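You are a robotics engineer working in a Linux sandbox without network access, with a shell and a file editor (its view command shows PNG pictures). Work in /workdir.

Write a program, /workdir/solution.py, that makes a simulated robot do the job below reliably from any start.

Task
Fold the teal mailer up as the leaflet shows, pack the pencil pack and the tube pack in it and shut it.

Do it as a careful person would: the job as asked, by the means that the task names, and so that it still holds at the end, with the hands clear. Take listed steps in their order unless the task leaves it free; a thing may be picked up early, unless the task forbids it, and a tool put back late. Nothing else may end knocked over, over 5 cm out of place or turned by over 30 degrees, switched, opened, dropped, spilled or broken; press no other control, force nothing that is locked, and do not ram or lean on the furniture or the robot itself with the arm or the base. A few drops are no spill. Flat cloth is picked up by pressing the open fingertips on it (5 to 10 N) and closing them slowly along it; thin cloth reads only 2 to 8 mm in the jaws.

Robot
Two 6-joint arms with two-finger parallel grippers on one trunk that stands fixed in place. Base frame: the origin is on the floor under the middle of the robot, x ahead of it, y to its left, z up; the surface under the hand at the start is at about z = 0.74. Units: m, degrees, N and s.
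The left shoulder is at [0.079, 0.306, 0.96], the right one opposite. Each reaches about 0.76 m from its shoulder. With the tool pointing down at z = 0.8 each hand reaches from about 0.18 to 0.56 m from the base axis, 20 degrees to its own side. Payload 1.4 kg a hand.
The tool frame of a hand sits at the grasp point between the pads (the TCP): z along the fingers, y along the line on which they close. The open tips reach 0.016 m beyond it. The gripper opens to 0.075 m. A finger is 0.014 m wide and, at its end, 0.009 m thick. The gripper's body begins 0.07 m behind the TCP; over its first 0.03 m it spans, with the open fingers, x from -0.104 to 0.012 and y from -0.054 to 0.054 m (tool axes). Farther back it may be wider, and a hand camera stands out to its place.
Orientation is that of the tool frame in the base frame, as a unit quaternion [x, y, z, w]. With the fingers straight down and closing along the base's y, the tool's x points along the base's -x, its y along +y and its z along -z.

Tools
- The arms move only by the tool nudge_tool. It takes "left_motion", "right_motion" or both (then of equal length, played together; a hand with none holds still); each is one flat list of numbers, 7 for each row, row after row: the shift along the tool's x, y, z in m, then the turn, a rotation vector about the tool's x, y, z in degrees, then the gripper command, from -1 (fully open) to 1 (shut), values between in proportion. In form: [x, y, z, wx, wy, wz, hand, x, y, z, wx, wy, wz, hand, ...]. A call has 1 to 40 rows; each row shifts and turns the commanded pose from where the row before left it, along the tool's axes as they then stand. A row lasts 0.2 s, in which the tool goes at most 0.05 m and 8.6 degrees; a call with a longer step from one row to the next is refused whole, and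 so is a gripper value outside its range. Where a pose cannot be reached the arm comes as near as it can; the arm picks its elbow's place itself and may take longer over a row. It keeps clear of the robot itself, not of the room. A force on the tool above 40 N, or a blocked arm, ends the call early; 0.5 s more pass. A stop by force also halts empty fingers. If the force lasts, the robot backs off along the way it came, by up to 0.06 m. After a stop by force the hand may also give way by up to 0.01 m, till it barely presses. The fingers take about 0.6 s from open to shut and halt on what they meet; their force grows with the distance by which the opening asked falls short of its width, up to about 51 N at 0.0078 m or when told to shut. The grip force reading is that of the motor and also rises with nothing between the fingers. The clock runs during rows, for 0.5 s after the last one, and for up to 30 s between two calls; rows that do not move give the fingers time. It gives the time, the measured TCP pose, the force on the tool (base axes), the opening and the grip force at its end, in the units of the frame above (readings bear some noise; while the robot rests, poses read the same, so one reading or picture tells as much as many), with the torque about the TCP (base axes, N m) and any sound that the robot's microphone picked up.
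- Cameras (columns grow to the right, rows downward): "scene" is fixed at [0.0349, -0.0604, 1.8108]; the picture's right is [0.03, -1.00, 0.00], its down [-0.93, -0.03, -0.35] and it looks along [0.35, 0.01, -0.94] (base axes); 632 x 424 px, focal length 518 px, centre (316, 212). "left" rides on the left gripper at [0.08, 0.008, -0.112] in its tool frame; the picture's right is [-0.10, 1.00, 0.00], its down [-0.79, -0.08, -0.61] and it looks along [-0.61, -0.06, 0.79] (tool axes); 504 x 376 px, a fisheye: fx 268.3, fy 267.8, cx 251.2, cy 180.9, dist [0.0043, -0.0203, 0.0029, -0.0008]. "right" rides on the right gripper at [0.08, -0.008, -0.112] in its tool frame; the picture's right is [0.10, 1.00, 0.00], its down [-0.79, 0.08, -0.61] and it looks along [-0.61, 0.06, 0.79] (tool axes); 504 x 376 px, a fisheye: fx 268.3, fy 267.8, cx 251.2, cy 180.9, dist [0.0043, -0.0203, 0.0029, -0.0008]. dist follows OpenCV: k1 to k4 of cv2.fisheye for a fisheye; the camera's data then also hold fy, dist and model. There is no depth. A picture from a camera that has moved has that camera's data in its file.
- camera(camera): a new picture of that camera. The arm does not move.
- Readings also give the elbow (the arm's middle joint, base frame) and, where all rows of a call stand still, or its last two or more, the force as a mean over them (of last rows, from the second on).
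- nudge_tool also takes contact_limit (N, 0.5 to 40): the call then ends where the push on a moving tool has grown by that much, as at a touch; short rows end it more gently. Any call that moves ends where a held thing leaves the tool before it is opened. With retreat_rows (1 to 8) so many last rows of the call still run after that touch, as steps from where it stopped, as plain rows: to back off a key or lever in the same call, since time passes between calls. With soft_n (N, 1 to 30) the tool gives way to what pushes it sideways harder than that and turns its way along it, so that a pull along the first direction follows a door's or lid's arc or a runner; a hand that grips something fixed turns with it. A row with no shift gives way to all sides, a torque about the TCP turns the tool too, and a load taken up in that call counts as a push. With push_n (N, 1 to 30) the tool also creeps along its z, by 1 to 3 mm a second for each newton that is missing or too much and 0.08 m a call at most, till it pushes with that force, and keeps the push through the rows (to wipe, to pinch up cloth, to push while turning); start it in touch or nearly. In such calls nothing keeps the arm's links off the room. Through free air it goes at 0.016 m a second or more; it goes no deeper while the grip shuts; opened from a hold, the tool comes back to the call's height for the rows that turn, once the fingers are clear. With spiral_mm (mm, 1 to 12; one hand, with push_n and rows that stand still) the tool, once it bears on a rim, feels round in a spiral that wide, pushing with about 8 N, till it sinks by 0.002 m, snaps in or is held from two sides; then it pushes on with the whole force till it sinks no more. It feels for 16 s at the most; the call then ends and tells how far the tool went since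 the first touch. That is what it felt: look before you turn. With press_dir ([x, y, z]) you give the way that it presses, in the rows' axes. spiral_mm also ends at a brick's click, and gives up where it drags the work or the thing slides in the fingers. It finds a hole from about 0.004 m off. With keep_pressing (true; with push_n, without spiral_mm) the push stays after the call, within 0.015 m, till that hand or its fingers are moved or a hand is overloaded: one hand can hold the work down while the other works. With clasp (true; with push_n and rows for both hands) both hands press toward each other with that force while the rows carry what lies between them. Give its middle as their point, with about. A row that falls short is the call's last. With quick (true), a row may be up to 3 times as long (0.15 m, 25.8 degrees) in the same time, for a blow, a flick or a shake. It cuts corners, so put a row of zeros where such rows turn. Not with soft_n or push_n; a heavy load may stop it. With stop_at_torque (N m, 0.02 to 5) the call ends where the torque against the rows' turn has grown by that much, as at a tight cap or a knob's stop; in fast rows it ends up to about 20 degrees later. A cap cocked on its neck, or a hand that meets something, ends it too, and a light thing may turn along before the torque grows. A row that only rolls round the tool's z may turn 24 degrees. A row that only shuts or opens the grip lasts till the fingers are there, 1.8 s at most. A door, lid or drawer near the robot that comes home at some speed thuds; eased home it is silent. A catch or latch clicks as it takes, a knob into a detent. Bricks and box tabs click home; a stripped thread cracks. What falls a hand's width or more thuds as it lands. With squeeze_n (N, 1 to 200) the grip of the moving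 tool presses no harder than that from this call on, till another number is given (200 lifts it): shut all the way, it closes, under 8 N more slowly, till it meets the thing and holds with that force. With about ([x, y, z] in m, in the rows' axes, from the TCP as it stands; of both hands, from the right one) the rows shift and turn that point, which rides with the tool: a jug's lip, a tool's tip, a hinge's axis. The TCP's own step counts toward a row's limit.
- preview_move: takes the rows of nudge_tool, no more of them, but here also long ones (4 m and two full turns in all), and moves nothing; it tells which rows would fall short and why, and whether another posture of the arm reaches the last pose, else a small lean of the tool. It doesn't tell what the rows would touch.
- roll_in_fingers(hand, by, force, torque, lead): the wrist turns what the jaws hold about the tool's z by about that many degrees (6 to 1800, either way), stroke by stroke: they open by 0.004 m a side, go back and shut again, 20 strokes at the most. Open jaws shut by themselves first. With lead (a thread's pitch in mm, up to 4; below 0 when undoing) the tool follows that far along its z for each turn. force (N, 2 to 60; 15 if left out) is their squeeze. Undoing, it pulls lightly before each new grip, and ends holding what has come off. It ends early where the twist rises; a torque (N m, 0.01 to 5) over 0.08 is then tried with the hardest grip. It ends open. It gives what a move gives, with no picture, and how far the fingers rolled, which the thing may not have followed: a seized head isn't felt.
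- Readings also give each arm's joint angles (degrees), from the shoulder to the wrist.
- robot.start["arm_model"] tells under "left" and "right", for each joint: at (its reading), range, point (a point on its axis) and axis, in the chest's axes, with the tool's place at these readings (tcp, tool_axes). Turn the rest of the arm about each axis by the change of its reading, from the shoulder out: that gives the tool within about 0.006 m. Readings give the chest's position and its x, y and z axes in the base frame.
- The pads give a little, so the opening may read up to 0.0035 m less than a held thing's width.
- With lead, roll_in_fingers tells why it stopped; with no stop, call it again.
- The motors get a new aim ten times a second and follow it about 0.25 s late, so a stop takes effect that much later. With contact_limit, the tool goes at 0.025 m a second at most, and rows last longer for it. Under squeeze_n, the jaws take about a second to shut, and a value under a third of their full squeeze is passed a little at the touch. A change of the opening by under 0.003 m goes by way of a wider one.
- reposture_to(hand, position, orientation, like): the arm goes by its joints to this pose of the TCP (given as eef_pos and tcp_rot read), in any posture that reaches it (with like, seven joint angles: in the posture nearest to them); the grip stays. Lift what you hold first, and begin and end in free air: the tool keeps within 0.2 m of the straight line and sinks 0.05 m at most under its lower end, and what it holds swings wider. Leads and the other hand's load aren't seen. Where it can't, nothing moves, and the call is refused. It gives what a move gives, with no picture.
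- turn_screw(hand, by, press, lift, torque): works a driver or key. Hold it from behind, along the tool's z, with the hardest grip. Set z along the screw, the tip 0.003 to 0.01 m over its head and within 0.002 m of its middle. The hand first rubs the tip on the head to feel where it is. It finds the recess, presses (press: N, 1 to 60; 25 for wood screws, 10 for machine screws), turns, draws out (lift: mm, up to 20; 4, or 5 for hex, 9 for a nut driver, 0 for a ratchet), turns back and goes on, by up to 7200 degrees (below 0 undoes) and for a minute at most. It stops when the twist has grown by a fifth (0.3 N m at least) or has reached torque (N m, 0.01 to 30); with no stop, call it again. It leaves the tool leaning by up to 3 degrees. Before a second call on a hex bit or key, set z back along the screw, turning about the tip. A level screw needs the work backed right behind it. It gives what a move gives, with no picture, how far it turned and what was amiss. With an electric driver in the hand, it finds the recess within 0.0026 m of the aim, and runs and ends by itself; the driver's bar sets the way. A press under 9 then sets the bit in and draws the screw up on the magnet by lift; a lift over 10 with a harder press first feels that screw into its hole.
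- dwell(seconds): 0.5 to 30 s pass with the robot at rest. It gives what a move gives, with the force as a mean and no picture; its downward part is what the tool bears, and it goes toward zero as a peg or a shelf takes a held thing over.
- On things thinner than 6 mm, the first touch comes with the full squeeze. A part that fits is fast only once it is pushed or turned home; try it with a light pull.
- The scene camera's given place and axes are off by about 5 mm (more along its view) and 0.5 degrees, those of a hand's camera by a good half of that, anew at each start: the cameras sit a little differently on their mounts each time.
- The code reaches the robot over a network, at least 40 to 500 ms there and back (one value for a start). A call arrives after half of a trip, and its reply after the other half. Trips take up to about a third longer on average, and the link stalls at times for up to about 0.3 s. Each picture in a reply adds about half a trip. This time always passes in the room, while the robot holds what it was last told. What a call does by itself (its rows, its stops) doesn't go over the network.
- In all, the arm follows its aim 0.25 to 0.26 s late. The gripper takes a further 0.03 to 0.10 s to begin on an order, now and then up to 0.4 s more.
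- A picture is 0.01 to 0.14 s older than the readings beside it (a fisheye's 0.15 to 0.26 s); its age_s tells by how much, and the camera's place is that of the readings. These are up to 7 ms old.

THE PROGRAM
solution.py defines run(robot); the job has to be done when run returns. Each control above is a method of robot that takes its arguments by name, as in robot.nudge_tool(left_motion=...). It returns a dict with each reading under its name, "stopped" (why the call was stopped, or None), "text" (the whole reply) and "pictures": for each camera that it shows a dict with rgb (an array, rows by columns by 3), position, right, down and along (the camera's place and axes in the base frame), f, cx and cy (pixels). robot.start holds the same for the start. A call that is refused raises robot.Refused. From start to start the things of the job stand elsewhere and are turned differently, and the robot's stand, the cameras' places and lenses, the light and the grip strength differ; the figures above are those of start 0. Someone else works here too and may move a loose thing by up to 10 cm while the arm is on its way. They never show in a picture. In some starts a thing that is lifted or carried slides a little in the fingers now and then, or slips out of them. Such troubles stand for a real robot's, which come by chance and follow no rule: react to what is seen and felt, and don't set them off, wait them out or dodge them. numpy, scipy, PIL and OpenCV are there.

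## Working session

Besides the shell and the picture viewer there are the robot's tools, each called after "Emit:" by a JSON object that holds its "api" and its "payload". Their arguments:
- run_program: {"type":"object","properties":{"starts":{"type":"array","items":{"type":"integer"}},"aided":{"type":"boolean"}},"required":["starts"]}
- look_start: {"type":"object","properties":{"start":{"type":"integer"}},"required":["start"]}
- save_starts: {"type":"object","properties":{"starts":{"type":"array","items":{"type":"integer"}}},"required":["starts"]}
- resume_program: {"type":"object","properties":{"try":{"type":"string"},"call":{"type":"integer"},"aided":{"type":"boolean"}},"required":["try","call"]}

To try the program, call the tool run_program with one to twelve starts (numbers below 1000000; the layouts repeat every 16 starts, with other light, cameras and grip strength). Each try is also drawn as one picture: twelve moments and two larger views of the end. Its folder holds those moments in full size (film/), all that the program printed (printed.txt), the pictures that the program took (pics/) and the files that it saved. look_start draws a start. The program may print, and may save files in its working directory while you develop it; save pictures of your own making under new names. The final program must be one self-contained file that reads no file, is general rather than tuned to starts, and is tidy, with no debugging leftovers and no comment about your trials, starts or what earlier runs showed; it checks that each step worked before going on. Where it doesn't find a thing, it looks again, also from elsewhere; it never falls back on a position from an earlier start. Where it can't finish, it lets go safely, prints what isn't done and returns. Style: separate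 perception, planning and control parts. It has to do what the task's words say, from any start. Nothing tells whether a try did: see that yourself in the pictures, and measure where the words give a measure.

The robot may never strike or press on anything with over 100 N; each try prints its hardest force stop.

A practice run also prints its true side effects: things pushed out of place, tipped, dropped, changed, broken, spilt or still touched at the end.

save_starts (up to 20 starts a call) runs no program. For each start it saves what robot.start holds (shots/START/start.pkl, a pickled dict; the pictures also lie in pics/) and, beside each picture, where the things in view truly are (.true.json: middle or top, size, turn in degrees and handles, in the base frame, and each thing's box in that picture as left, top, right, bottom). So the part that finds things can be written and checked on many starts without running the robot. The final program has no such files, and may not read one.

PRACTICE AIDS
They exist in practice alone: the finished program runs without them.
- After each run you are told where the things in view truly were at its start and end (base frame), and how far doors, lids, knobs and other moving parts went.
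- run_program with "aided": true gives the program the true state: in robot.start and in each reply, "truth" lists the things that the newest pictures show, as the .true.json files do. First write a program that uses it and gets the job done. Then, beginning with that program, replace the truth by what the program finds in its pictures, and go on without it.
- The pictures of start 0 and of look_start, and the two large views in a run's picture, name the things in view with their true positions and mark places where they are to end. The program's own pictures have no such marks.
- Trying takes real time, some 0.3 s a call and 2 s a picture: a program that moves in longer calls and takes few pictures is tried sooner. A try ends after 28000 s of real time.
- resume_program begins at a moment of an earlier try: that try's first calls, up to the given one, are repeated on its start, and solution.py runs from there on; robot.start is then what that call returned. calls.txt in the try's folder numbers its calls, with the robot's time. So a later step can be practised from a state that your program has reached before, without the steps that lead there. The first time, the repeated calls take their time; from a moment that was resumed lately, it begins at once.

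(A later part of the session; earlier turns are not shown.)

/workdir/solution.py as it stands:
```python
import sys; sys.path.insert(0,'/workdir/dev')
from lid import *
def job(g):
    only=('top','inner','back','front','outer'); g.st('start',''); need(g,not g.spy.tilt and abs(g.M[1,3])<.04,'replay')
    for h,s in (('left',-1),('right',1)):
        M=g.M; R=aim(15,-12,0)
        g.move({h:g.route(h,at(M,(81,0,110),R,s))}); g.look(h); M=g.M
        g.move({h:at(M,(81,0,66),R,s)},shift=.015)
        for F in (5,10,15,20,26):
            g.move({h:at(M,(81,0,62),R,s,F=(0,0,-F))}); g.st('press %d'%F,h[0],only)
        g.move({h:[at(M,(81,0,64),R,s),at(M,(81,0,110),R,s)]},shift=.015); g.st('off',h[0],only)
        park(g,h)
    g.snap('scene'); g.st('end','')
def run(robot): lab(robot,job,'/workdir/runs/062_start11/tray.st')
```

```bash
cd /workdir && for r in 044 046 047 050; do echo "=== $r"; cat runs/${r}_*/solution.py; done; ls runs | tail -30
```

```text
=== 044
import sys; sys.path.insert(0,'/workdir/dev')
from ops2 import *
def job(g):
    s=Section('front','right',-1,.06,-15)
    s.M,s.t,s.r=table_pose(.42,-.096,-115),57,.04
    M1=table_pose(.36,-.10,-175)
    bend(g,s,90); bend(g,s,90,M1,up=.002,N=0); bend(g,s,128); bend(g,s,74); unclamp(g,s); g.mark('a')
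    s=Section('front','right',-1,-.03,0); regrip(g,s,g.spy.ang['front'],depth=.015)
    bend(g,s,154); bend(g,s,88)
    M2=table_pose(.38,-.03,-180)
    bend(g,s,88,M2,up=.002,N=0); unclamp(g,s); park(g,'right'); g.look('scene'); g.mark('front')
    s=best_pinch(g.M,'tuck',('right',)); pinch2(g,s,amax=48); g.mark('tuck')
def run(robot): lab(robot,job,'/workdir/runs/040_start11/clamped.st')
=== 046
import sys; sys.path.insert(0,'/workdir/dev')
from ops2 import *
def paths(s,M):
    pull=[chain(s,M,t,t,max(57,t),.033,T=4) for t in (5,15,30,45,60,70,80)]+[chain(s,M,t,t,max(48,t),.033,T=2) for t in (65,52,42)]
    deep=[chain(s,M,42,44,46,.033,op=.04),chain(s,M,42,44,44,-.024,op=.04)]
    fold=[chain(s,M,t,44+(t-42)*.2,44+(t-42)*.2,-.024,N=max(0,(t-100)/12)) for t in range(50,156,15)]
    back=[chain(s,M,t,44+(t-88)*.33,44+(t-88)*.33,-.024) for t in (140,125,110,98,88)]
    return pull,deep,fold,back
def plan(M):
    def sc(sg,a,b):
        s=Section('back','right',sg,a,b); t=Section('tuck','right',sg,a,b)
        return min(wease('right',w) for w in sum(paths(s,M),[])+[t.way(M,.07,.006,38,.026,beta=b),t.way(M,.07,.07,38,.026,beta=b),chain(s,M,88,44,44,.07)])
    ss=max((sc(sg,a,b),sg,a,b) for sg in (1,-1) for a in (0,) for b in (-10,0,10))
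    print(ss); return Section('back','right',*ss[1:]),Section('tuck','right',*ss[1:])
def job(g):
    M=g.M; s,t=plan(M)
    H=lambda N,up,p=[.02,-.020,.003]: hold_way(M,p,-EY,EX,28,N,up,0)
    g.move({'left':g.arms['left'].swing(H(0,.10))+[H(0,.04)]}); g.look('left'); M=g.M
    g.move({'left':H(1,.002)},shift=.008); g.move({'left':H(20,0)}); g.st('hold','l')
    clamp(g,t,g.spy.ang['tuck']); g.mark('held'); M=g.M
    pull,deep,fold,back=paths(s,M)
    g.move({'right':pull[:4]}); g.st('45','r'); g.move({'right':pull[4:7]}); g.st('80','r'); g.move({'right':pull[7:]}); g.st('42','r')
    g.move({'right':deep[0]},hold=2); g.st('open','r'); g.move({'right':deep[1]},shift=.015); g.st('in','r'); g.move({'right':chain(s,M,42,44,44,-.024)},hold=3); g.st('deep','r'); g.snap('right'); g.mark('deep')
    for k in (0,2,4,6): g.move({'right':fold[k:k+2]},shift=.015); g.st('fold','r')
    g.snap('scene')
    g.move({'right':back},shift=.015); g.st('back','r')
    g.move({'right':chain(s,M,88,44,44,-.024,op=.05)},hold=2); g.st('open','r'); g.move({'right':chain(s,M,88,44,44,.07,op=.05)},shift=.02); g.st('out','r')
    g.move({'left':[H(0,0),H(0,.03),H(0,.1)]},shift=.02); g.st('up'); park(g,'left','right'); g.look('scene'); g.mark('walls')
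def run(robot): lab(robot,job,'/workdir/runs/044_start11/tuck.st')
if __name__=='__main__': plan(table_pose(.381,-.034,-180))
=== 047
import sys; sys.path.insert(0,'/workdir/dev')
from ops2 import *
def paths(s,M):
    pull=[chain(s,M,t,t,max(57,t),.033,T=4) for t in (5,15,30,45,60,70,80)]+[chain(s,M,t,t,max(48,t),.033,T=2) for t in (65,52,42)]
    deep=[chain(s,M,42,44,46,.033,op=.04),chain(s,M,42,44,44,-.024,op=.04)]
    fold=[chain(s,M,t,44+(t-42)*.2,44+(t-42)*.2,-.024,N=max(0,(t-100)/12)) for t in range(50,156,15)]
    back=[chain(s,M,t,44+(t-88)*.33,44+(t-88)*.33,-.024) for t in (140,125,110,98,88)]
    return pull,deep,fold,back
def plan(M):
    def sc(sg,a,b):
        s=Section('back','right',sg,a,b); t=Section('tuck','right',sg,a,b)
        return min(wease('right',w) for w in sum(paths(s,M),[])+[t.way(M,.07,.006,38,.026,beta=b),t.way(M,.07,.07,38,.026,beta=b),chain(s,M,88,44,44,.07)])
    ss=max((sc(sg,a,b),sg,a,b) for sg in (1,-1) for a in (0,) for b in (-10,0,10))
    print(ss); return Section('back','right',*ss[1:]),Section('tuck','right',*ss[1:])
def job(g):
    M=g.M; s,t=plan(M); H=lambda N,up,p=[.02,-.020,.003]: hold_way(M,p,-EY,EX,28,N,up,0)
    P=lambda th,F,op=0.,d=-.024: chain(s,M,th,44+(th-42)*.22,44+(th-42)*.22,d,op,T=-F)
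    g.move({'right':[P(t,0) for t in (55,70,85,100)]+[P(115,2),P(130,4),P(142,5)]},shift=.015); g.st('fold','r')
    for th,F in ((150,8),(158,12),(165,16),(170,22),(172,28)):
        g.move({'right':P(th,F)},hold=2); g.st('push %d'%F,'r')
    g.snap('scene')
    g.move({'right':[P(160,10),P(145,4),P(130,0),P(115,0),P(100,0),P(92,0)]},shift=.015); g.st('back','r')
    g.move({'right':P(92,0,.07)},hold=2); g.st('open','r'); g.move({'right':P(92,0,.07,.07)},shift=.02); g.st('out','r')
    g.move({'left':[H(0,0),H(0,.03),H(0,.1)]},shift=.02); g.st('up'); park(g,'left','right'); g.look('scene'); g.mark('walls')
def run(robot): lab(robot,job,'/workdir/runs/046_start11/deep.st')
=== 050
import sys; sys.path.insert(0,'/workdir/dev')
from clear import *
MC=table_pose(.40,0,-90)
def hold(M,op,N=0,low=3.5,up=0): return Way(shifted(M@front_hold(58,25,-1,low),UP*up),op,-UP*N)
def job(g):
    s=Section('front','right',-1,-.03,0); regrip(g,s,g.spy.ang['front'],depth=.022)
    bend(g,s,90,MC,up=.001,N=0); g.move({'right':s.held(MC,90,s.r,op=.035)},hold=1); M=g.M
    g.move({'right':[hold(M,.035,0,20),hold(M,.035,0,7)]},shift=.012); g.st('astride','r')
    g.move({'right':hold(M,0,0,6)},hold=3); g.move({'right':hold(M,0,10)}); g.st('hold','r'); g.mark('canon')
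    for wall in ('back','front'): ear_stroke(g,'left',wall,-1)
    g.snap('scene'); g.mark('ears')
def run(robot): lab(robot,job,'/workdir/runs/047_start11/walls.st')
040_start11
041_start11
042_start11
043_start11
044_start11
045_start11
046_start11
047_start11
048_start11
049_start11
050_start11
051_start11
052_start11
053_start11
054_start11
055_start11
056_start11
057_start11
058_start11
059_start11
060_start11
061_start11
062_start11
063_start11
064_start11
065_start11
066_start11
067_start11
068_start11
069_start11
```

```bash
cd /workdir && for r in 058 060 062 067 068 069; do echo "=== $r"; cat runs/${r}_*/solution.py; done; sed -n 60,215p dev/lid.py
```

```text
=== 058
import sys; sys.path.insert(0,'/workdir/dev')
from clear import *
def job(g):
    s=-1; h,o='left','right'; only=('ear-','outer-','top-','inner-','back')
    for wall in ('front','back'): ear_stroke3(g,h,wall,s,('ear-','back','lid'))
    g.mark('folded'); restand(g,h,s,only); g.mark('ears')
    roll_side(g,h,s,only); g.mark('side')
def run(robot): lab(robot,job,'/workdir/runs/050_start11/canon.st')
=== 060
import sys; sys.path.insert(0,'/workdir/dev')
from clear import *
def job(g):
    s=1; h,o='right','left'; only=('ear+','outer+','top+','inner+','back','front'); M=g.M
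    seat(g,o,-1,('outer-','top-','inner-','back'))
    T=g.arms[h].pose; g.move({h:[Way(T,0),Way(T,.03)]},hold=2); g.move({h:Way(shifted(T,-T[:3,2]*.08))},shift=.02); g.st('swapped','lr',('top-','back')); g.mark('swapped')
    for wall in ('front','back'): ear_stroke3(g,h,wall,s,('ear+','back','top-'))
    g.mark('ears')
    roll_side(g,h,s,('outer+','top','inner+','back')); g.mark('side')
    seat(g,h,1,('outer+','top','inner+','back'))
    g.move({k:[Way(g.arms[k].pose,0),Way(g.arms[k].pose,.028)] for k in HANDS},hold=2,squeeze_n=200); g.st('open','lr'); g.mark('open')
    g.move({k:Way(shifted(g.arms[k].pose,UP*.08)) for k in HANDS},shift=.015); park(g,'left','right'); g.snap('scene'); g.st('free',''); g.mark('tray')
def run(robot): lab(robot,job,'/workdir/runs/058_start11/side.st')
=== 062
import sys; sys.path.insert(0,'/workdir/dev')
from lid import *
def job(g):
    t=pickle.load(open('/workdir/runs/060_start11/log.pkl','rb'))['log'][-1]['things']
    for k,v in t.items(): g.spy.things.setdefault(k,v)
    g.robot.dwell(seconds=.5)
    s=1; h,o='right','left'; M=g.M
    seat(g,o,-1,('top-','inner-','back'))
    T=g.arms[h].pose; g.move({h:[Way(T,0),Way(T,.03)]},hold=2); g.move({h:Way(shifted(T,-T[:3,2]*.08))},shift=.02)
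    for wall in ('front','back'): ear_stroke3(g,h,wall,s,('ear+','back','top-'))
    g.mark('ears')
    roll_side(g,h,s,('outer+','top','inner+')); g.mark('side'); need(g,g.spy.ang['top+']>72,'top')
    g.move({k:[Way(g.arms[k].pose,0),Way(g.arms[k].pose,.028)] for k in HANDS},hold=2,squeeze_n=200); g.st('open','lr')
    g.move({k:Way(shifted(g.arms[k].pose,UP*.08)) for k in HANDS},shift=.015); park(g,'left','right'); g.mark('tray')
    packs_and_wings(g)
def run(robot): lab(robot,job,'/workdir/runs/058_start11/side.st')
=== 067
import sys; sys.path.insert(0,'/workdir/dev')
from lid import *
def job(g):
    only=('lid','wing','tuck'); g.st('start',''); need(g,not g.spy.tilt and abs(g.M[1,3])<.04,'replay')
    let_go(g,'left')
    roll_wing(g,'left',-1,only,*LH,CL,62); g.mark('wing1')
    let_go(g,'right',.024,.11); g.st('unclamped','lr',only)
    roll_wing(g,'right',1,only); leave_wing(g,'right',1,only); g.mark('wing2')
    close_lid(g,'right',1,only)
    park(g,'left','right'); g.robot.dwell(seconds=5); g.snap('scene'); g.st('end','')
def run(robot): lab(robot,job,'/workdir/runs/066_start11/raised.st')
=== 068
import sys; sys.path.insert(0,'/workdir/dev')
from lid import *
def job(g):
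    t=pickle.load(open('/workdir/runs/060_start11/log.pkl','rb'))['log'][-1]['things']
    for k,v in t.items(): g.spy.things.setdefault(k,v)
    only=('lid','wing','tuck'); g.st('start',''); need(g,not g.spy.tilt and abs(g.M[1,3])<.04,'replay')
    put(g,'left','pencil pack',.003); park(g,'left'); put(g,'right','tube pack',.020); park(g,'right'); g.mark('packed')
    for n in ('pencil pack','tube pack'): print(n,f0(apply(inverse(g.M),g.spy.things[n]['centre'])*1e3))
    hold_front(g,'left',-1); carry(g,'left',table_pose(.395,.025,-100)); raise_lid(g,'right',1,only); g.mark('raised')
    let_go(g,'left')
    roll_wing(g,'left',-1,only,*LH,CL,62); g.mark('wing1')
    let_go(g,'right',.024,.11); g.st('unclamped','lr',only)
    roll_wing(g,'right',1,only); leave_wing(g,'right',1,only); g.mark('wing2')
    close_lid(g,'right',1,only)
    park(g,'left','right'); g.robot.dwell(seconds=5); g.snap('scene'); g.st('end','')
def run(robot): lab(robot,job,'/workdir/runs/062_start11/tray.st')
=== 069
import sys; sys.path.insert(0,'/workdir/dev')
from lid import *
def job(g):
    only=('top','inner','back','front','outer'); g.st('start',''); need(g,not g.spy.tilt and abs(g.M[1,3])<.04,'replay')
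    for h,s in (('left',-1),('right',1)):
        M=g.M; R=aim(15,-12,0)
        g.move({h:g.route(h,at(M,(81,0,110),R,s))}); g.look(h); M=g.M
        g.move({h:at(M,(81,0,66),R,s)},shift=.015)
        for F in (5,10,15,20,26):
            g.move({h:at(M,(81,0,62),R,s,F=(0,0,-F))}); g.st('press %d'%F,h[0],only)
        g.move({h:[at(M,(81,0,64),R,s),at(M,(81,0,110),R,s)]},shift=.015); g.st('off',h[0],only)
        park(g,h)
    g.snap('scene'); g.st('end','')
def run(robot): lab(robot,job,'/workdir/runs/062_start11/tray.st')
    g.move({o:[Way(M@held,0),Way(M@held,0,-UP*10)]},degrees=3); g.st('down',h[0],only)
    finish_side(g,h,s,only)
def finish_side(g,h,s,only=None):
    M=g.M
    g.move({h:[side_way(M,k,s) for k in SIDEK[1:6]]},shift=.012,degrees=4); g.st('over',h[0],only)
    g.move({h:[side_way(M,k,s) for k in SIDEK[6:-2]]},shift=.012,degrees=4); g.st('side',h[0],only)
    g.move({h:Way(side_way(M,SIDEK[-2],s).T,0)},shift=.012,degrees=4,squeeze_n=22,hold=5); g.st('shut',h[0],only)
    T=side_way(M,SIDEK[-1],s).T
    g.move({h:Way(T,0,-UP*3)},degrees=3,hold=3,squeeze_n=6); g.st('upright',h[0],only)
    g.move({h:[Way(T,0,-UP*12),Way(shifted(T,-UP*.014),0,-UP*20)]},shift=.004,hold=2); g.st('slid',h[0],only)
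    g.move({h:Way(g.arms[h].pose,0,-UP*10)})
def packs_and_wings(g):
    only=('lid','wing','back','tuck')
    put(g,'right','tube pack',.003); park(g,'right'); put(g,'left','pencil pack',.020); g.mark('packed')
    M=g.M; R=aim(35,-12,0); g.move({'left':[at(M,(25,-5,95),R,-1),at(M,(25,-5,45),R,-1),at(M,(25,-5,41),R,-1,F=(0,0,-10))]},shift=.015); g.st('hold','l',only)
    raise_lid(g,'right',1,only); g.mark('raised')
    g.move({'left':[at(M,(25,-5,41),R,-1),at(M,(35,-5,110),R,-1)]},shift=.02)
    roll_wing(g,'left',-1,only); g.mark('wing1')
    M=g.M; b=g.spy.ang['back']; U=lidf(b,90-b)
    g.move({'right':[lid_at(M,U,(55,58,0),LU,0,0,1,.024)]*3+[lid_at(M,U,(135,110,0),LU,0,0,1,.024)]},shift=.02); g.st('unclamped','lr',only)
    roll_wing(g,'right',1,only); leave_wing(g,'right',1,only); g.mark('wing2'); g.snap('scene')
def raise_keys(M,b,l,s):
    L=lidf(b,l); U=lidf(b,90-b); rear=lambda F,p,o,op: lid_at(M,F,p,*o,s,op,pt=(0,-op/2,TIP))
    return [lid_at(M,L,(42,72,-7),60,5,-42,s,.075),rear(L,(52,70,-12),(57,4,-34),.07),rear(lidf(b,-25),(52,60,-5),(51,2,-18),.06),rear(U,(50,55,-2),(LU,0,0),.04),lid_at(M,U,(50,55,0),LU,0,0,s,0)]
def raise_lid(g,h,s,only):
    M=g.M; b=g.spy.ang['back']; K=raise_keys(M,b,g.spy.ang['lid'],s); U=lidf(90,0)
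    g.move({h:g.route(h,Way(shifted(K[0].T,-K[0].T[:3,2]*.11),.075))}); g.move({h:K[0]},shift=.015); g.st('astride',h[0],only)
    K=raise_keys(M,89,g.spy.ang['lid']-(89-b),s)
    g.move({h:K[1:4]},shift=.010,degrees=5); g.st('raised',h[0],only)
    g.move({h:K[4]},hold=3)
    g.move({h:lid_at(M,lidf(89,1),(50,55,0),LU,0,0,s,0,(0,-7,0))}); g.st('clamped',h[0],only)
def hold_front(g,h,s,u=38,w=22):
    M=g.M; R=aim(20,0,0)
    g.move({h:g.route(h,at(M,(u,-52,100),R,s,.03))+[at(M,(u,-52,w),R,s,.03)]},shift=.025); g.move({h:at(M,(u,-52,w),R,s,0)},hold=3,squeeze_n=200)
    g.move({h:at(M,(u,-52,w),R,s,0,(0,0,-8))}); g.st('hold',h[0],())
def let_go(g,h,op=.03,back=.08):
    T=g.arms[h].pose; g.move({h:[Way(T,0),Way(T,op),Way(T,op),Way(T,op),Way(shifted(T,-T[:3,2]*back),op)]},shift=.02,squeeze_n=200)
def wing_key(M,U,s,th,rho=35,a=58,push=1.,behind=13):
    u,n=77+rho*cosd(th)+1.5*sind(th),rho*sind(th)-1.5*cosd(th)
    pad=n-8*np.clip((105-th)/30,0,1); rear=min(pad,-behind)
    F=push*1.7*(.4*max(th,0)+12)/rho*np.array([-sind(th),0,cosd(th)])*(th>0)
    return lid_at(M,U,(u+5,a-5,(pad+rear)/2),LU,0,0,s,(pad-rear)*MM,F)
def roll_wing(g,h,s,only):
    M=g.M; U=lidf(91,g.spy.ang['lid'])
    k=wing_key(M,U,s,-20); g.move({h:g.route(h,Way(shifted(k.T,-k.T[:3,2]*.06),0))+[k]},shift=.02); g.st('behind',h[0],only)
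    g.move({h:[wing_key(M,U,s,t,r) for t,r in ((5,34),(25,36),(45,39),(65,39))]},shift=.008); g.st('w65',h[0],only)
    g.move({h:[wing_key(M,U,s,t) for t in (85,105,125)]},shift=.008); g.st('w125','lr',only)
    g.move({h:[wing_key(M,U,s,140,behind=10),lid_at(M,U,(52,53,1.5),LU,0,0,s,0)]},shift=.008,hold=3); g.st('flat',h[0],only)
    need(g,g.spy.ang['wing'+'+-'[s<0]]>150,'wing')
    g.move({h:lid_at(M,U,(52,53,1.5),LU,0,0,s,0,(0,-7,0))})
def leave_wing(g,h,s,only):
    M=g.M; U=lidf(91,g.spy.ang['lid'])
    g.move({h:[lid_at(M,U,(52,53,1.5),LU,0,0,s,0)]+[wing_key(M,U,s,t,push=0) for t in (140,120,95,75)]+[Way(shifted(wing_key(M,U,s,75).T,M[:3,:3]@[s*.05,0,.04]))]},shift=.012,squeeze_n=200); g.st('left',h[0],only)
def Dv(a): return np.array([0,cosd(a),sind(a)])
def tuck_key(M,phi,t,lv,s=1,push=1.,r=38,u=-12,lu=28,back=90,lid_torque=None,off=0):
    """closed tip on the tuck's outer face; phi: lid from upright"""
    HL=np.array([u,51.5,1.5])+58*Dv(back); HT=HL+99.5*Dv(90+phi); a=90+phi+t; n=Dv(a-90); R=aim(lu,lv,0)
    c=(tip_corners()-[0,0,TIP])@R.T/MM; k=(c@n).argmin(); p=HT+r*Dv(a)+n*(1.5+off-c[k]@n); P=p+c[k]
    tt=2.7*(.4*max(t,0)+12); tl=3*(.4*phi+12)*(phi>0) if lid_torque is None else lid_torque
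    if t<80: F=-n*tt/r*(t>0)
    else:
        A=np.array([[-(P-H)[2],(P-H)[1]] for H in (HT,HL)]); F=np.r_[0,np.linalg.solve(A,[tt,tl])]
    return at(M,p,R,s,0,F*push)
def stop_key(M,s,v=63,w=46,u=42,F=0): return at(M,(u,v,w),aim(42,16,10),s,0,(0,-F,0))
def sweep_tuck(g,h,s,only):
    M=g.M; k=tuck_key(M,0,-15,8,s); g.move({h:g.route(h,Way(shifted(k.T,UP*.035),0))+[k]},shift=.02); g.st('behind',h[0],only)
    g.move({h:[tuck_key(M,0,t,lv,s) for t,lv in ((5,8),(25,6),(45,3),(65,0),(85,-3),(100,-6),(112,-8))]},shift=.008); g.st('swept','lr',only)
def steer(g,h,s,only):
    o=OTHER[h]; leave_wing(g,o,-s,only); M=g.M
    g.move({o:g.route(o,stop_key(M,-s,80,60,70))+[stop_key(M,-s,70),stop_key(M,-s,F=1)]},shift=.02); g.st('stop','lr',only); g.mark('stop')
    for keys in (((10,114,-10),(20,115,-12),(30,116,-14)),((40,117,-17),(50,118,-20)),((56,118,-21),(62,118,-22)),((69,112,-22),)):
        g.move({h:[tuck_key(M,*k,s) for k in keys],o:stop_key(M,-s,F=4*sind(keys[-1][0]))},shift=.008); g.st('steer %d'%keys[-1][0],'lr',only)
    g.mark('in')
    g.move({h:[tuck_key(M,69,104,-22,s,0),tuck_key(M,69,104,-22,s,0,off=12),at(M,(0,-60,125),aim(20,-15,0),s)],o:stop_key(M,-s)},shift=.012); g.st('released','lr',only)
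    g.move({h:[at(M,(0,-30,112),aim(20,-10,0),s),at(M,(0,-34,80),aim(20,-10,0),s,F=(0,0,-3)),at(M,(0,-36,63),aim(20,-10,0),s,F=(0,0,-5))]},shift=.008); g.st('pressed','lr',only)
    g.move({h:at(M,(0,-36,130),aim(20,-10,0),s),o:[stop_key(M,-s,80),stop_key(M,-s,90,110,110)]},shift=.02); g.st('off','',only)
def tuck_key(M,phi,t,lv,s=1,push=1.,r=38,u=4,lu=46,back=90,lid_torque=None,off=0,roll=0):
    """closed tip on the tuck's outer face; phi: lid from upright"""
    HL=np.array([u,51.5,1.5])+58*Dv(back); HT=HL+99.5*Dv(90+phi); a=90+phi+t; n=Dv(a-90); R=aim(lu,lv,roll)
    c=(tip_corners()-[0,0,TIP])@R.T/MM; k=(c@n).argmin(); p=HT+r*Dv(a)+n*(1.5+off-c[k]@n); P=p+c[k]
    tt=2.7*(.4*max(t,0)+12); tl=3*(.4*phi+12)*(phi>0) if lid_torque is None else lid_torque
    if t<80: F=-n*tt/r*(t>0)
    else:
        A=np.array([[-(P-H)[2],(P-H)[1]] for H in (HT,HL)]); F=np.r_[0,np.linalg.solve(A,[tt,tl])]
    return at(M,p,R,s,0,F*push)
def stop_key(M,s,v=0,w=46,u=46,F=0):
    R=aim(45,18,-160); c=(tip_corners()-[0,0,TIP])@R.T/MM
    return at(M,(u,53-c[:,1].min()+v,w),R,s,0,(0,-F,0))
def sweep_tuck(g,h,s,only):
    M=g.M; k=tuck_key(M,0,-15,4,s); g.move({h:g.route(h,Way(shifted(k.T,UP*.035),0))+[k]},shift=.02); g.st('behind',h[0],only)
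    g.move({h:[tuck_key(M,0,t,lv,s) for t,lv in ((5,4),(25,4),(45,3),(65,0),(85,-3),(100,-6),(112,-8))]},shift=.008); g.st('swept','lr',only)
def steer(g,h,s,only):
    o=OTHER[h]; leave_wing(g,o,-s,only); M=g.M
    g.move({h:tuck_key(M,12,114,-10,s),o:g.route(o,stop_key(M,-s,22,70,95))},shift=.02); g.st('steer 12','lr',only)
    g.move({o:[stop_key(M,-s,10),stop_key(M,-s,F=1)]},shift=.015); g.st('stop','lr',only); g.mark('stop')
    for keys in (((20,115,-12),(30,116,-14)),((40,117,-17),(50,118,-20)),((56,118,-21),(62,118,-22)),((67,114,-22),)):
        g.move({h:[tuck_key(M,*k,s,r=38-k[0]/12) for k in keys],o:stop_key(M,-s,F=4*sind(keys[-1][0]))},shift=.008); g.st('steer %d'%keys[-1][0],'lr',only)
    g.mark('in'); g.snap('scene')
    g.move({h:[tuck_key(M,67,106,-22,s,0,r=32),tuck_key(M,67,106,-22,s,0,off=12,r=26),at(M,(4,-64,125),aim(35,-15,0),s)],o:stop_key(M,-s)},shift=.012); g.st('released','lr',only)
    R=aim(30,-10,0)
    g.move({h:[at(M,(0,-30,112),R,s),at(M,(0,-34,80),R,s,F=(0,0,-3)),at(M,(0,-36,65),R,s,F=(0,0,-5))]},shift=.008); g.st('pressed','lr',only)
    g.move({h:at(M,(0,-36,130),R,s),o:[stop_key(M,-s,15),stop_key(M,-s,25,110,110)]},shift=.02); g.st('off','',only)
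def on_lid(M,phi,p,lu,roll,s,op=0.,F=(0,0,0),back=90):
    """tip at p in the lid's frame (u, along, inward); the hand turns with the lid"""
    L=lidf(back,90+phi-back)
    return at(M,apply(L,np.array(p)*MM)/MM,turn(EX,phi)@aim(lu,0,roll),s,op,L[:3,:3]@np.array(F,float))
def wing_key(M,s,th,lu,roll,rho=35,a=58,push=1.,behind=13):
    u,n=77+rho*cosd(th)+1.5*sind(th),rho*sind(th)-1.5*cosd(th)
    pad=n-8*np.clip((105-th)/30,0,1); rear=min(pad,-behind)
    F=push*1.7*(.4*max(th,0)+12)/rho*np.array([-sind(th),0,cosd(th)])*(th>0)
    return on_lid(M,0,(u+7*cosd(lu),a-7*sind(lu),(pad+rear)/2),lu,roll,s,(pad-rear)*MM,F)
def roll_wing(g,h,s,only,lu=45,roll=0):
    M=g.M; K=lambda *a,**k: wing_key(M,s,a[0],lu,roll,*a[1:],**k)
    k=K(-20); g.move({h:g.route(h,Way(shifted(k.T,-k.T[:3,2]*.06),0))+[k]},shift=.02); g.st('behind',h[0],only)
    g.move({h:[K(t,r) for t,r in ((5,34),(25,36),(45,39),(65,39))]},shift=.008); g.st('w65',h[0],only)
    g.move({h:[K(t) for t in (85,105,125)]},shift=.008); g.st('w125','lr',only)
    g.move({h:[K(140,behind=10),on_lid(M,0,(52,53,1.5),lu,roll,s)]},shift=.008,hold=3); g.st('flat',h[0],only)
    need(g,g.spy.ang['wing'+'+-'[s<0]]>150,'wing')
    g.move({h:on_lid(M,0,(52,53,1.5),lu,roll,s,0,(0,-7,0))})
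def leave_wing(g,h,s,only,lu=45,roll=0):
    M=g.M; K=lambda t: wing_key(M,s,t,lu,roll,push=0)
    g.move({h:[on_lid(M,0,(52,53,1.5),lu,roll,s)]+[K(t) for t in (140,120,95,75)]+[Way(shifted(K(75).T,M[:3,:3]@[s*.05,0,.04]))]},shift=.012,squeeze_n=200); g.st('left',h[0],only)
def tuck_key(M,phi,t,lv,s=1,push=1.,r=38,u=10,lu=42,off=0,roll=0):
    """closed tip on the tuck's outer face; phi: lid from upright"""
    HT=np.array([u,51.5,59.5])+99.5*Dv(90+phi); a=90+phi+t; n=Dv(a-90); R=aim(lu,lv,roll)
    c=(tip_corners()-[0,0,TIP])@R.T/MM; k=(c@n).argmin(); p=HT+r*Dv(a)+n*(1.5+off-c[k]@n)
    return at(M,p,R,s,0,-n*push*2.7*(.4*max(t,0)+12)/r*(t>0))
CL=(60,60,1.5); LH=(62,180)
def roll_wing(g,h,s,only,lu=45,roll=0,end=(52,53,1.5),a=58):
    M=g.M; K=lambda *x,**k: wing_key(M,s,x[0],lu,roll,*x[1:],a=a,**k)
    k=K(-20); g.move({h:g.route(h,Way(shifted(k.T,-k.T[:3,2]*.015+UP*.04),0))+[k]},shift=.02); g.st('behind',h[0],only)
    g.move({h:[K(t,r) for t,r in ((5,34),(25,36),(45,39),(65,39))]},shift=.008); g.st('w65',h[0],only)
    g.move({h:[K(t) for t in (85,105,125)]},shift=.008); g.st('w125','lr',only)
    g.move({h:[K(140,30,behind=10),on_lid(M,0,end,lu,roll,s)]},shift=.008,hold=3); g.st('flat',h[0],only)
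    need(g,g.spy.ang['wing'+'+-'[s<0]]>150,'wing')
    g.move({h:on_lid(M,0,end,lu,roll,s,0,(0,-2.5,0))})
def carry(g,h,M1):
    held=inverse(g.M)@g.arms[h].way.T
    g.move({h:[Way(g.M@held,0),Way(M1@held,0)]},shift=.012,degrees=4); g.move({h:Way(M1@held,0,-UP*8)}); g.st('carried',h[0],())
def close_lid(g,h,s,only):
    o=OTHER[h]; M=g.M; k=tuck_key(M,0,-15,4,s,u=0); H=lambda phi,op=0.,p=CL,F=(0,0,0): on_lid(M,phi,p,*LH,-s,op,F)
    g.move({h:g.route(h,Way(shifted(k.T,UP*.035),0))+[k]},shift=.02); g.st('behind',h[0],only)
    g.move({h:[tuck_key(M,0,t,lv,s,u=0) for t,lv in ((5,4),(25,4),(45,3),(65,0),(85,-3),(100,-6),(114,-8))]},shift=.008); g.st('swept','lr',only); g.mark('swept')
    need(g,g.spy.ang['tuck']>95,'tuck')
    def both(phi,t,lv):
        k=tuck_key(M,phi,t,lv,s,u=0,r=38-phi/8); w=H(phi); F=-k.force*[1,1,1]; w.force=F+M[:3,:3]@(Dv(180+phi)*3*(.4*phi+12)/60)-UP*2; return k,w
    for keys in ([(p,114,-8-p/4) for p in (5,10,15,20,25,30)],[(p,114,-8-p/4) for p in (35,40,45,50,55)],[(60,114,-22),(64,113,-22)],[(68,111,-22),(71,109,-22)]):
        K=[both(*k) for k in keys]; g.move({h:[k[0] for k in K],o:[k[1] for k in K]},shift=.02); g.st('steer %d'%keys[-1][0],'lr',only)
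    g.mark('in'); g.snap('scene')
    g.move({h:[tuck_key(M,71,100,-22,s,0,u=0,r=28),tuck_key(M,71,100,-22,s,0,u=0,off=12,r=22),at(M,(0,-64,120),aim(35,-15,0),s)],o:H(71,F=(0,0,2))},shift=.012); g.st('released','lr',only)
    R=aim(30,-10,0)
    g.move({h:[at(M,(0,-30,112),R,s),at(M,(0,-32,93),R,s,F=(0,0,-2))]},shift=.008); g.st('on top','lr',only)
    g.move({o:[H(71,.008),H(71,.008),H(71,.012,(75,68,0)),H(71,.012,(125,95,-4))]},shift=.01); g.st('out','lr',only); g.mark('out')
    g.move({h:[at(M,(0,-34,80),R,s,F=(0,0,-3)),at(M,(0,-36,65),R,s,F=(0,0,-5))]},shift=.006); g.st('pressed','r',only)
    g.move({h:at(M,(0,-36,62),R,s,F=(0,0,-7))},shift=.003); g.st('pressed','r',('lid','wing','tuck','front')); g.mark('pressed'); g.snap('scene')
    g.move({h:[at(M,(0,-36,66),R,s),at(M,(0,-36,80),R,s),at(M,(0,-36,130),R,s)]},shift=.006); g.st('off','',('lid','wing','tuck','front'))
```

View /workdir/start0/pics/000_scene.png

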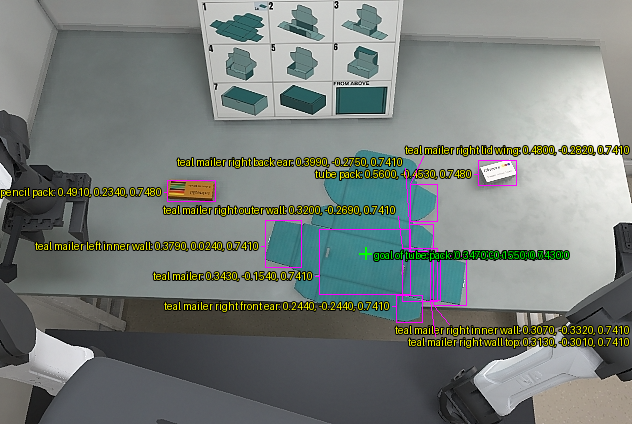

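```bash
cd /workdir && sed -n 1,58p dev/lid.py; cat dev/t_find.py dev/t_track.py; cat runs/040_start11/solution.py; grep -v '^   ' runs/068_start11/printed.txt | cut -c1-230 | head -60
```

```text
from clear import *
def tray(lid,back=85,**k):
    d={'back':back,'front':88,'lid':lid,'tuck':11}
    for t in '+-': d.update({'front ear'+t:90,'back ear'+t:90,'outer'+t:90,'top'+t:90,'inner'+t:90})
    d.update(k); return d
def lidf(back,lid): return pose(np.array([0,51.5+58*cosd(back),1.5+58*sind(back)])*MM,turn(EX,back+lid))
def at(M,p,R,s=1,op=0.,F=(0,0,0),pt=(0,0,TIP)):
    """tool point pt at p (mm, given for side +), mirrored to side s"""
    T=mirror(pose(np.array(p,float)*MM-R@np.array(pt,float),R),s)
    return Way(M@T,op,M[:3,:3]@(np.array(F,float)*[s,1,1]),np.array(pt)*[1,s,1])
def put(g,h,name,w):
    t=g.spy.things[name]; P=table_pose(*t['centre'][:2],t['yaw']); M=g.M; best=(-999,)
    for s in (1,-1):
        for b in (-25,-10,0,10,25):
            R=frame(-UP,EX*s)@turn(EY,b); G=pose([0,0,.007+.007*sind(abs(b))]-R[:,2]*TIP,R)
            for flip in (0,180):
                Q=M@pose([0,.002,w],turn(UP,flip))
                m=min(min(ease(h,shifted(X@G,UP*z)) for X in (P,Q) for z in (0,.07)),25)
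                m=min(m,2*min(v[0] for v in gaps(inverse(M)@Q@G,.047,cloud(tray(-45))).values() if v[1]!='table'))-abs(b)*.1
                if m>best[0]: best=(m,G,Q,b)
    m,G,Q,b=best; print('put',name,'margin %.0f b %d'%(m,b))
    g.move({h:g.route(h,Way(shifted(P@G,UP*.06),.07))},squeeze_n=25); g.move({h:Way(P@G,.07)},shift=.012)
    g.move({h:Way(P@G,0)},hold=6); g.st('gripped',h[0],()); f=g.arms[h].force.copy()
    g.move({h:Way(shifted(P@G,UP*.08),0)},shift=.02); g.move({h:g.route(h,Way(shifted(Q@G,UP*.075),0))})
    g.move({h:[Way(shifted(Q@G,UP*.01),0),Way(Q@G,0,-UP*3)]},shift=.012); g.st('set',h[0],())
    T=g.arms[h].pose; g.move({h:[Way(T,0),Way(T,.047)]},hold=2,squeeze_n=200); g.move({h:Way(shifted(T,UP*.08),.047)},shift=.02)
def lid_at(M,L,p,lu,lv,roll,s,op,F=(0,0,0),pt=(0,0,TIP)):
    return at(M,apply(L,np.array(p)*MM)/MM,aim(lu,lv,roll),s,op,L[:3,:3]@np.array(F,float),pt)
LU=45
def raise_lid(g,h,s,only):
    M=g.M; b=g.spy.ang['back']; L=lidf(b,g.spy.ang['lid']); U=lidf(b,90-b)
    entry=lid_at(M,L,(70,70,-5),57,3,-40,s,.075); out=Way(shifted(entry.T,-entry.T[:3,2]*.085),.075)
    g.move({h:g.route(h,out)}); g.move({h:entry},shift=.015); g.st('astride',h[0],only)
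    g.move({h:[lid_at(M,lidf(b,-25),(62,62,0),51,3,-20,s,.05),lid_at(M,U,(55,58,0),LU,0,0,s,.024)]},shift=.010,degrees=5); g.st('raised',h[0],only)
    g.move({h:lid_at(M,U,(55,58,0),LU,0,0,s,0)},hold=3)
    g.move({h:lid_at(M,U,(55,58,0),LU,0,0,s,0,(0,-5,0))}); g.st('clamped',h[0],only)
def wing_key(M,U,s,th,rho=35,a=58,push=1.,behind=7):
    """front finger's tip on the wing's outer face; the rear finger stays behind the lid"""
    u,n=77+rho*cosd(th)+1.5*sind(th),rho*sind(th)-1.5*cosd(th)
    pad=n-8*np.clip((105-th)/30,0,1); rear=min(pad,-behind)
    F=push*1.7*(.4*max(th,0)+12)/rho*np.array([-sind(th),0,cosd(th)])*(th>0)
    return lid_at(M,U,(u+5,a-5,(pad+rear)/2),LU,0,0,s,(pad-rear)*MM,F)
def roll_wing(g,h,s,only,U=None):
    M=g.M; b=g.spy.ang['back']; U=lidf(b,90-b) if U is None else U
    k=wing_key(M,U,s,-18); g.move({h:g.route(h,Way(shifted(k.T,-k.T[:3,2]*.06),0))+[k]},shift=.02); g.st('behind',h[0],only)
    g.move({h:[wing_key(M,U,s,t) for t in (5,25,45,65)]},shift=.008); g.st('w65',h[0],only)
    g.move({h:[wing_key(M,U,s,t) for t in (85,105,125)]},shift=.008); g.st('w125','lr',only)
    g.move({h:[wing_key(M,U,s,145,behind=4),lid_at(M,U,(52,53,1.5),LU,0,0,s,0)]},shift=.008,squeeze_n=18,hold=5); g.st('flat',h[0],only)
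def leave_wing(g,h,s,only,U=None):
    M=g.M; b=g.spy.ang['back']; U=lidf(b,90-b) if U is None else U
    g.move({h:[wing_key(M,U,s,t,push=0,behind=10) for t in (145,120,95,75)]+[Way(shifted(wing_key(M,U,s,75).T,M[:3,:3]@[s*.05,0,.04]))]},shift=.012,squeeze_n=200); g.st('left',h[0],only)
def need(g,ok,what):
    if not ok: raise Setback(what)
def roll_side(g,h,s,only=None):
    o=OTHER[h]; M=g.M
    g.move({h:g.route(h,side_tip(M,240,60,s))}); g.look(h); M=g.M; held=inverse(M)@g.arms[o].way.T
    g.move({h:side_tip(M,228,14,s)},shift=.015)
    g.move({o:[Way(M@held,0),Way(tilted(M,s,9)@held,0)]},degrees=3); g.st('tilt','lr',only); g.snap(h); need(g,g.spy.tilt>5,'no tilt')
import sys,pickle,json,time; sys.path.insert(0,'/workdir/dev')
from viz import *
from b1_finding import *
ims=[]
for k in map(int,sys.argv[1:]):
    s=pickle.load(open(f'/workdir/shots/{k}/start.pkl','rb')); T={t['name']:t for t in json.load(open(f'/workdir/shots/{k}/pics/000_scene.true.json'))['things']}
    b=Belief(); S=Sighting(b,Picture(s['pictures']['scene']),arms_of(s)); t0=time.time()
    M,q=locate_mailer(S,np.zeros(16),[]); t1=time.time(); b.expect_place(M,.01,4); x,P,o,m=S.fit(np.random.default_rng(0)); b.x,b.P=x,P; t2=time.time()
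    leaf=find_leaflet(S); edge=find_table_edge(S); t=T['teal mailer']; M=b.place()
    out='%d q%.2f e[%.0f %.0f %.1f] m%.2f leaf %.2f edge %.2f'%(k,q,*(M[:2,3]-t['centre'][:2])*1e3,wrap(yaw_of(M)-t['yaw']),(m>.4).mean(),leaf[:,0].min() if len(leaf) else 0,edge)
    im=overlay(S,x,o,m,1,str(k)); cam=S.camera(x); pl=lambda P,c,z=TABLE: cv2.polylines(im,[S.picture.project(cam,np.c_[P,np.full(len(P),z)]).astype(np.int32)],True,c)
    pl(leaf,(255,0,0)); pl(np.array([[edge,-.6],[edge,.6]]),(255,0,255))
    for p in PACKS:
        X,q=find_pack(S,p,TABLE,leaf); t=T.get(p.name)
        out+=' | %s q%.2f'%(p.name[:3],q)+(' e[%.0f %.0f %.0f]'%(*(X[:2,3]-t['centre'][:2])*1e3,wrap(yaw_of(X)-t['yaw'],180)) if t else ' hidden')
        pl(apply(X,np.array([[1,1,0],[1,-1,0],[-1,-1,0],[-1,1,0]])*p.size/2)[:,:2],(0,0,255),TABLE+.017)
    print(out,'t %.1f %.1f %.1f'%(t1-t0,t2-t1,time.time()-t2),flush=True); ims.append(cv2.resize(im,None,fx=.75,fy=.75,interpolation=cv2.INTER_AREA))
sheet(ims,4,'/workdir/tmp/find%s.png'%sys.argv[1])
import sys,pickle,glob,time,os; sys.path.insert(0,'/workdir/dev')
from viz import *
from b1_finding import *
import c_control
seed=int(sys.argv[1]); runs=sys.argv[2:]; rng=np.random.default_rng(seed); ims=[]
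LEAF=np.array([[.70,-.2],[.70,.2],[.8,.2],[.8,-.2]])
for r in runs:
    d=glob.glob(f'/workdir/runs/{r}_*')[0]; L=pickle.load(open(d+'/log.pkl','rb')); sts=glob.glob(d+'/*.st') or ['/workdir/runs/062_start11/tray.st']; st=pickle.load(open(sts[0],'rb'))
    for e in L['log']:
        c=e['cam']
        if c=='scene' or e['tilt']>1: continue
        def make(noise):
            b=Belief(); b.x,b.P=st['x'].copy(),st['P'].copy(); n=rng.normal(size=3)*noise
            b.expect_place(table_pose(e['M'][0,3]+n[0]*.006,e['M'][1,3]+n[1]*.006,yaw_of(e['M'])+n[2]*3),*((.008,4) if noise else (.001,.6)))
            moved=[k for k,v in e['ang'].items() if abs(v)>5 and k in e['fresh'] and k[:3] not in('top','inn','out')]; wide=rng.choice(moved) if noise and moved else None
            for k in INDEX:
                if k=='floor': continue
                v=e['ang'].get(k,0)
                if k==wide: b.expect_angle(k,v+rng.uniform(-50,50),30)
                elif noise and abs(v)>5: b.expect_angle(k,v+rng.normal()*4,6)
                else: b.expect_angle(k,v,1.5 if k in e['fresh'] or abs(v)<1 else 8)
            S=Sighting(b,Picture(e['pic']),arms_of(e['state']),c,L['mounts'][c],LEAF); t=time.time(); f=S.fit(rng)
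            return f,inverse(b.place(f.x))@b.tool(c,S.q,f.x),wide,time.time()-t
        f0,T0,_,_=make(0); f,T,wide,t=make(1); A=np.degrees(f.x[Belief.ANGLES]); sd=np.degrees(np.sqrt(np.diag(f.P)[Belief.ANGLES]))
        err={k:(A[INDEX[k]-1]-v,sd[INDEX[k]-1]) for k,v in e['ang'].items() if k in e['fresh']}
        print(r,e['n'],c[0],'d[%.1f %.1f %.1f] %.1f'%(*(apply(T,[0,0,TIP])-apply(T0,[0,0,TIP]))*1e3,np.degrees(np.linalg.norm(log_rot(T[:3,:3].T@T0[:3,:3])))),'sup%.0f sh%.2f ag%.2f'%(f.support,f.share,f.agreement),'t%.1f'%t,'wide',wide,'%.0f(%.0f)'%err[wide] if wide else '',' '.join('%s:%.0f(%.0f)'%(k,*v) for k,v in err.items() if abs(v[0])>5 and k!=wide),flush=True)
        ims.append(overlay(f.sighting,f.x,f.outline,f.match,1,'%s %d'%(r,e['n'])))
sheet(ims[:12],4,'/workdir/tmp/track%d.png'%seed)
import sys; sys.path.insert(0,'/workdir/dev')
from ops2 import *
def job(g):
    M=g.M; M1=table_pose(.40,-.15,-150); t0=g.spy.ang['front']
    s=best_clamp('front',[(M,35),(M,90)]+[(between(M,M1,k/6),90) for k in range(7)]+[(M1,t) for t in (35,120,155)],('right',),betas=(-15,0,15))
    clamp(g,s,t0); g.snap('right'); g.mark('clamped')
    bend(g,s,90); bend(g,s,90,M1,up=.002,N=0); bend(g,s,48)
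    def test(): 
        g.move({s.h:s.held(s.M,s.t,s.r,op=.03)},hold=3); g.st('   free',s.h[0]); g.move({s.h:s.held(s.M,s.t,s.r)},hold=3)
    test()
    bend(g,s,90,hold=25); bend(g,s,48); test()
    bend(g,s,125); bend(g,s,66); test()
    bend(g,s,155); g.snap('scene'); bend(g,s,85); test()
    bend(g,s,60); bend(g,s,80); test()
    bend(g,s,35); bend(g,s,60); test()
    bend(g,s,100); bend(g,s,65); test()
    bend(g,s,155); bend(g,s,85); unclamp(g,s); g.look('scene')
def run(robot): lab(robot,job,'/workdir/runs/037_start11/pinched.st')
140 start t304 [406 5 -92] back=83* back ear+=89 back ear-=89 front=87* front ear+=89 front ear-=89 inner+=106 inner-=104 lid=-46* outer+=90 outer-=90 top+=74 top-=75 tuck=11*
put pencil pack margin 14 b -10
143 gripped t312 [406 5 -92]  |L[-268 146 7] e[1 -0 -2] F[0 2 3] w38 g23
146 set t322 [406 5 -92]  |L[-1 -4 10] e[-1 -6 -1] F[-2 -1 8] w38 g23
put tube pack margin 20 b -25
152 gripped t337 [406 5 -92]  |R[365 225 6] e[-1 0 -4] F[1 -2 1] w37 g23
155 set t346 [406 5 -92]  |R[0 -3 26] e[0 -5 -3] F[1 -1 9] w37 g23
MARK packed 158
pencil pack [-13 -3 11]
tube pack [3 0 28]
161 hold t363 [405 4 -93]  |L[-38 -54 19] e[0 -3 -3] F[-1 -2 10] w2 g51
163 carried t366 [394 25 -100]  |L[-39 -52 20] e[-1 -2 -2] F[2 1 7] w2 g51
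165 astride t372 [394 25 -100] lid=-46 tuck=11 wing+=1 wing-=0* |R[39 122 97] e[-3 2 -0] F[0 -1 -0] w75 g0
166 raised t375 [394 25 -100]tilt1 lid=-10 tuck=12 wing+=2 wing-=0* |R[50 61 114] e[-0 6 -0] F[-1 3 0] w40 g0
168 clamped t377 [393 25 -100] lid=-2 tuck=2 wing+=0 wing-=0* |R[53 52 110] e[3 -2 -5] F[1 -1 6] w2 g51
MARK raised 168
171 behind t391 [393 25 -100] lid=-2 tuck=2 wing+=0 wing-=0 |L[-112 71 115] e[1 -1 -0] F[1 -3 1] w0 g39
172 w65 t393 [390 25 -98] lid=-2 tuck=1 wing+=1 wing-=46 |L[-100 50 112] e[-3 -1 -3] F[-3 3 -1] w40 g0
173 w125 t395 [392 25 -99] lid=-2 tuck=2 wing+=-0 wing-=118 |L[-61 44 112] e[-0 -1 -3] F[-3 0 -2] w42 g0 |R[53 50 110] e[2 -4 -5] F[1 -0 7] w2 g51
174 flat t397 [392 26 -99] lid=-2 tuck=2 wing+=0 wing-=172 |L[-60 48 113] e[-2 -4 -7] F[1 -2 0] w3 g51
MARK wing1 175
176 unclamped t401 [392 26 -99] lid=-2 tuck=11 wing+=0 wing-=172 |L[-60 49 112] e[-2 -4 -8] F[0 -1 1] w3 g51 |R[129 52 186] e[-1 0 -2] F[-1 0 -1] w24 g0
177 behind t404 [393 25 -99] lid=-2 tuck=11 wing+=0 wing-=172 |R[111 72 110] e[-3 -0 -2] F[1 1 1] w0 g36
178 w65 t406 [389 28 -101] lid=-2 tuck=11 wing+=53 wing-=172 |R[103 59 110] e[3 8 -2] F[3 3 0] w39 g0
179 w125 t408 [392 29 -99] lid=-3 tuck=11 wing+=138 wing-=172 |L[-60 48 111] e[-4 -5 -8] F[-1 -1 0] w3 g51 |R[62 52 113] e[-4 9 0] F[3 -2 -0] w43 g0
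180 flat t410 [396 30 -99] lid=-0 tuck=3 wing+=172 wing-=172 |R[58 46 115] e[2 -1 3] F[5 -2 3] w4 g51
182 left t414 [397 29 -98] lid=-1 tuck=11 wing+=96 wing-=172 |R[141 42 151] e[-1 0 -1] F[-1 -2 -1] w39 g0
MARK wing2 182
183 behind t420 [397 29 -98] lid=-2 tuck=11 wing+=96 wing-=172 |R[-3 70 193] e[-3 -2 0] F[-2 2 -1] w0 g40
184 swept t424 [397 28 -98] lid=-1 tuck=100 wing+=96 wing-=172 |L[-59 46 111] e[-5 -3 -8] F[-1 -1 2] w4 g50 |R[-0 25 163] e[1 12 12] F[2 0 6] w0 g40
MARK swept 184
185 steer 30 t426 [400 32 -94] lid=29 tuck=106 wing+=96 wing-=172 |L[-58 21 105] e[-3 -0 -6] F[-1 4 -1] w4 g51 |R[2 -17 140] e[0 12 16] F[2 -4 8] w0 g39
186 steer 55 t428 [406 36 -93] lid=57 tuck=116 wing+=96 wing-=172 |L[-58 3 85] e[-6 5 -8] F[-2 6 2] w3 g51 |R[1 -43 102] e[-3 12 14] F[4 -7 7] w0 g39
187 steer 64 t429 [408 37 -93] lid=66 tuck=115 wing+=96 wing-=172 |L[-58 -2 77] e[-7 7 -7] F[-1 5 1] w3 g51 |R[0 -48 86] e[-4 11 12] F[2 -7 6] w0 g39
188 steer 71 t430 [408 37 -92] lid=69 tuck=116 wing+=96 wing-=172 |L[-58 -4 73] e[-6 6 -4] F[-3 5 6] w3 g51 |R[-3 -49 76] e[-6 13 13] F[1 -5 6] w0 g39
MARK in 188
190 released t433 [401 33 -94]tilt2 lid=68 tuck=98 wing+=96 wing-=172 |L[-61 -2 76] e[-5 3 -2] F[-1 2 3] w3 g51 |R[-1 -67 118] e[-1 0 -2] F[-1 -0 -1] w0 g39
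191 on top t435 [401 34 -94]tilt1 lid=69 tuck=98 wing+=96 wing-=172 |L[-60 -2 75] e[-5 3 -3] F[0 1 1] w3 g51 |R[1 -37 101] e[-2 -1 8] F[3 -1 10] w0 g40
192 out t438 [401 40 -91] lid=72 tuck=97 wing+=96 wing-=103 |L[-118 -27 93] e[-1 -1 -1] F[0 -0 -1] w12 g0 |R[3 -35 95] e[-4 0 2] F[1 0 4] w0 g39
MARK out 192
193 pressed t440 [399 36 -91] lid=91 tuck=88 wing+=96 wing-=103 |R[3 -41 62] e[1 -3 -3] F[2 -1 13] w0 g40
194 pressed t441 [399 36 -91] front=82 front ear+=90 front ear-=90 lid=92 tuck=88 wing+=96 wing-=103 |R[4 -41 61] e[1 -4 -1] F[2 -2 15] w0 g39
MARK pressed 194
196 off t445 [399 36 -91] front=82 front ear+=90 front ear-=90 lid=92 tuck=88 wing+=96 wing-=103
199 end t455 [399 36 -91] back=91* back ear+=90* back ear-=90 front=82 front ear+=90 front ear-=90 inner+=105 inner-=105 lid=92 outer+=90 outer-=90 top+=74 top-=74 tuck=88 wing+=96* wing-=103
```

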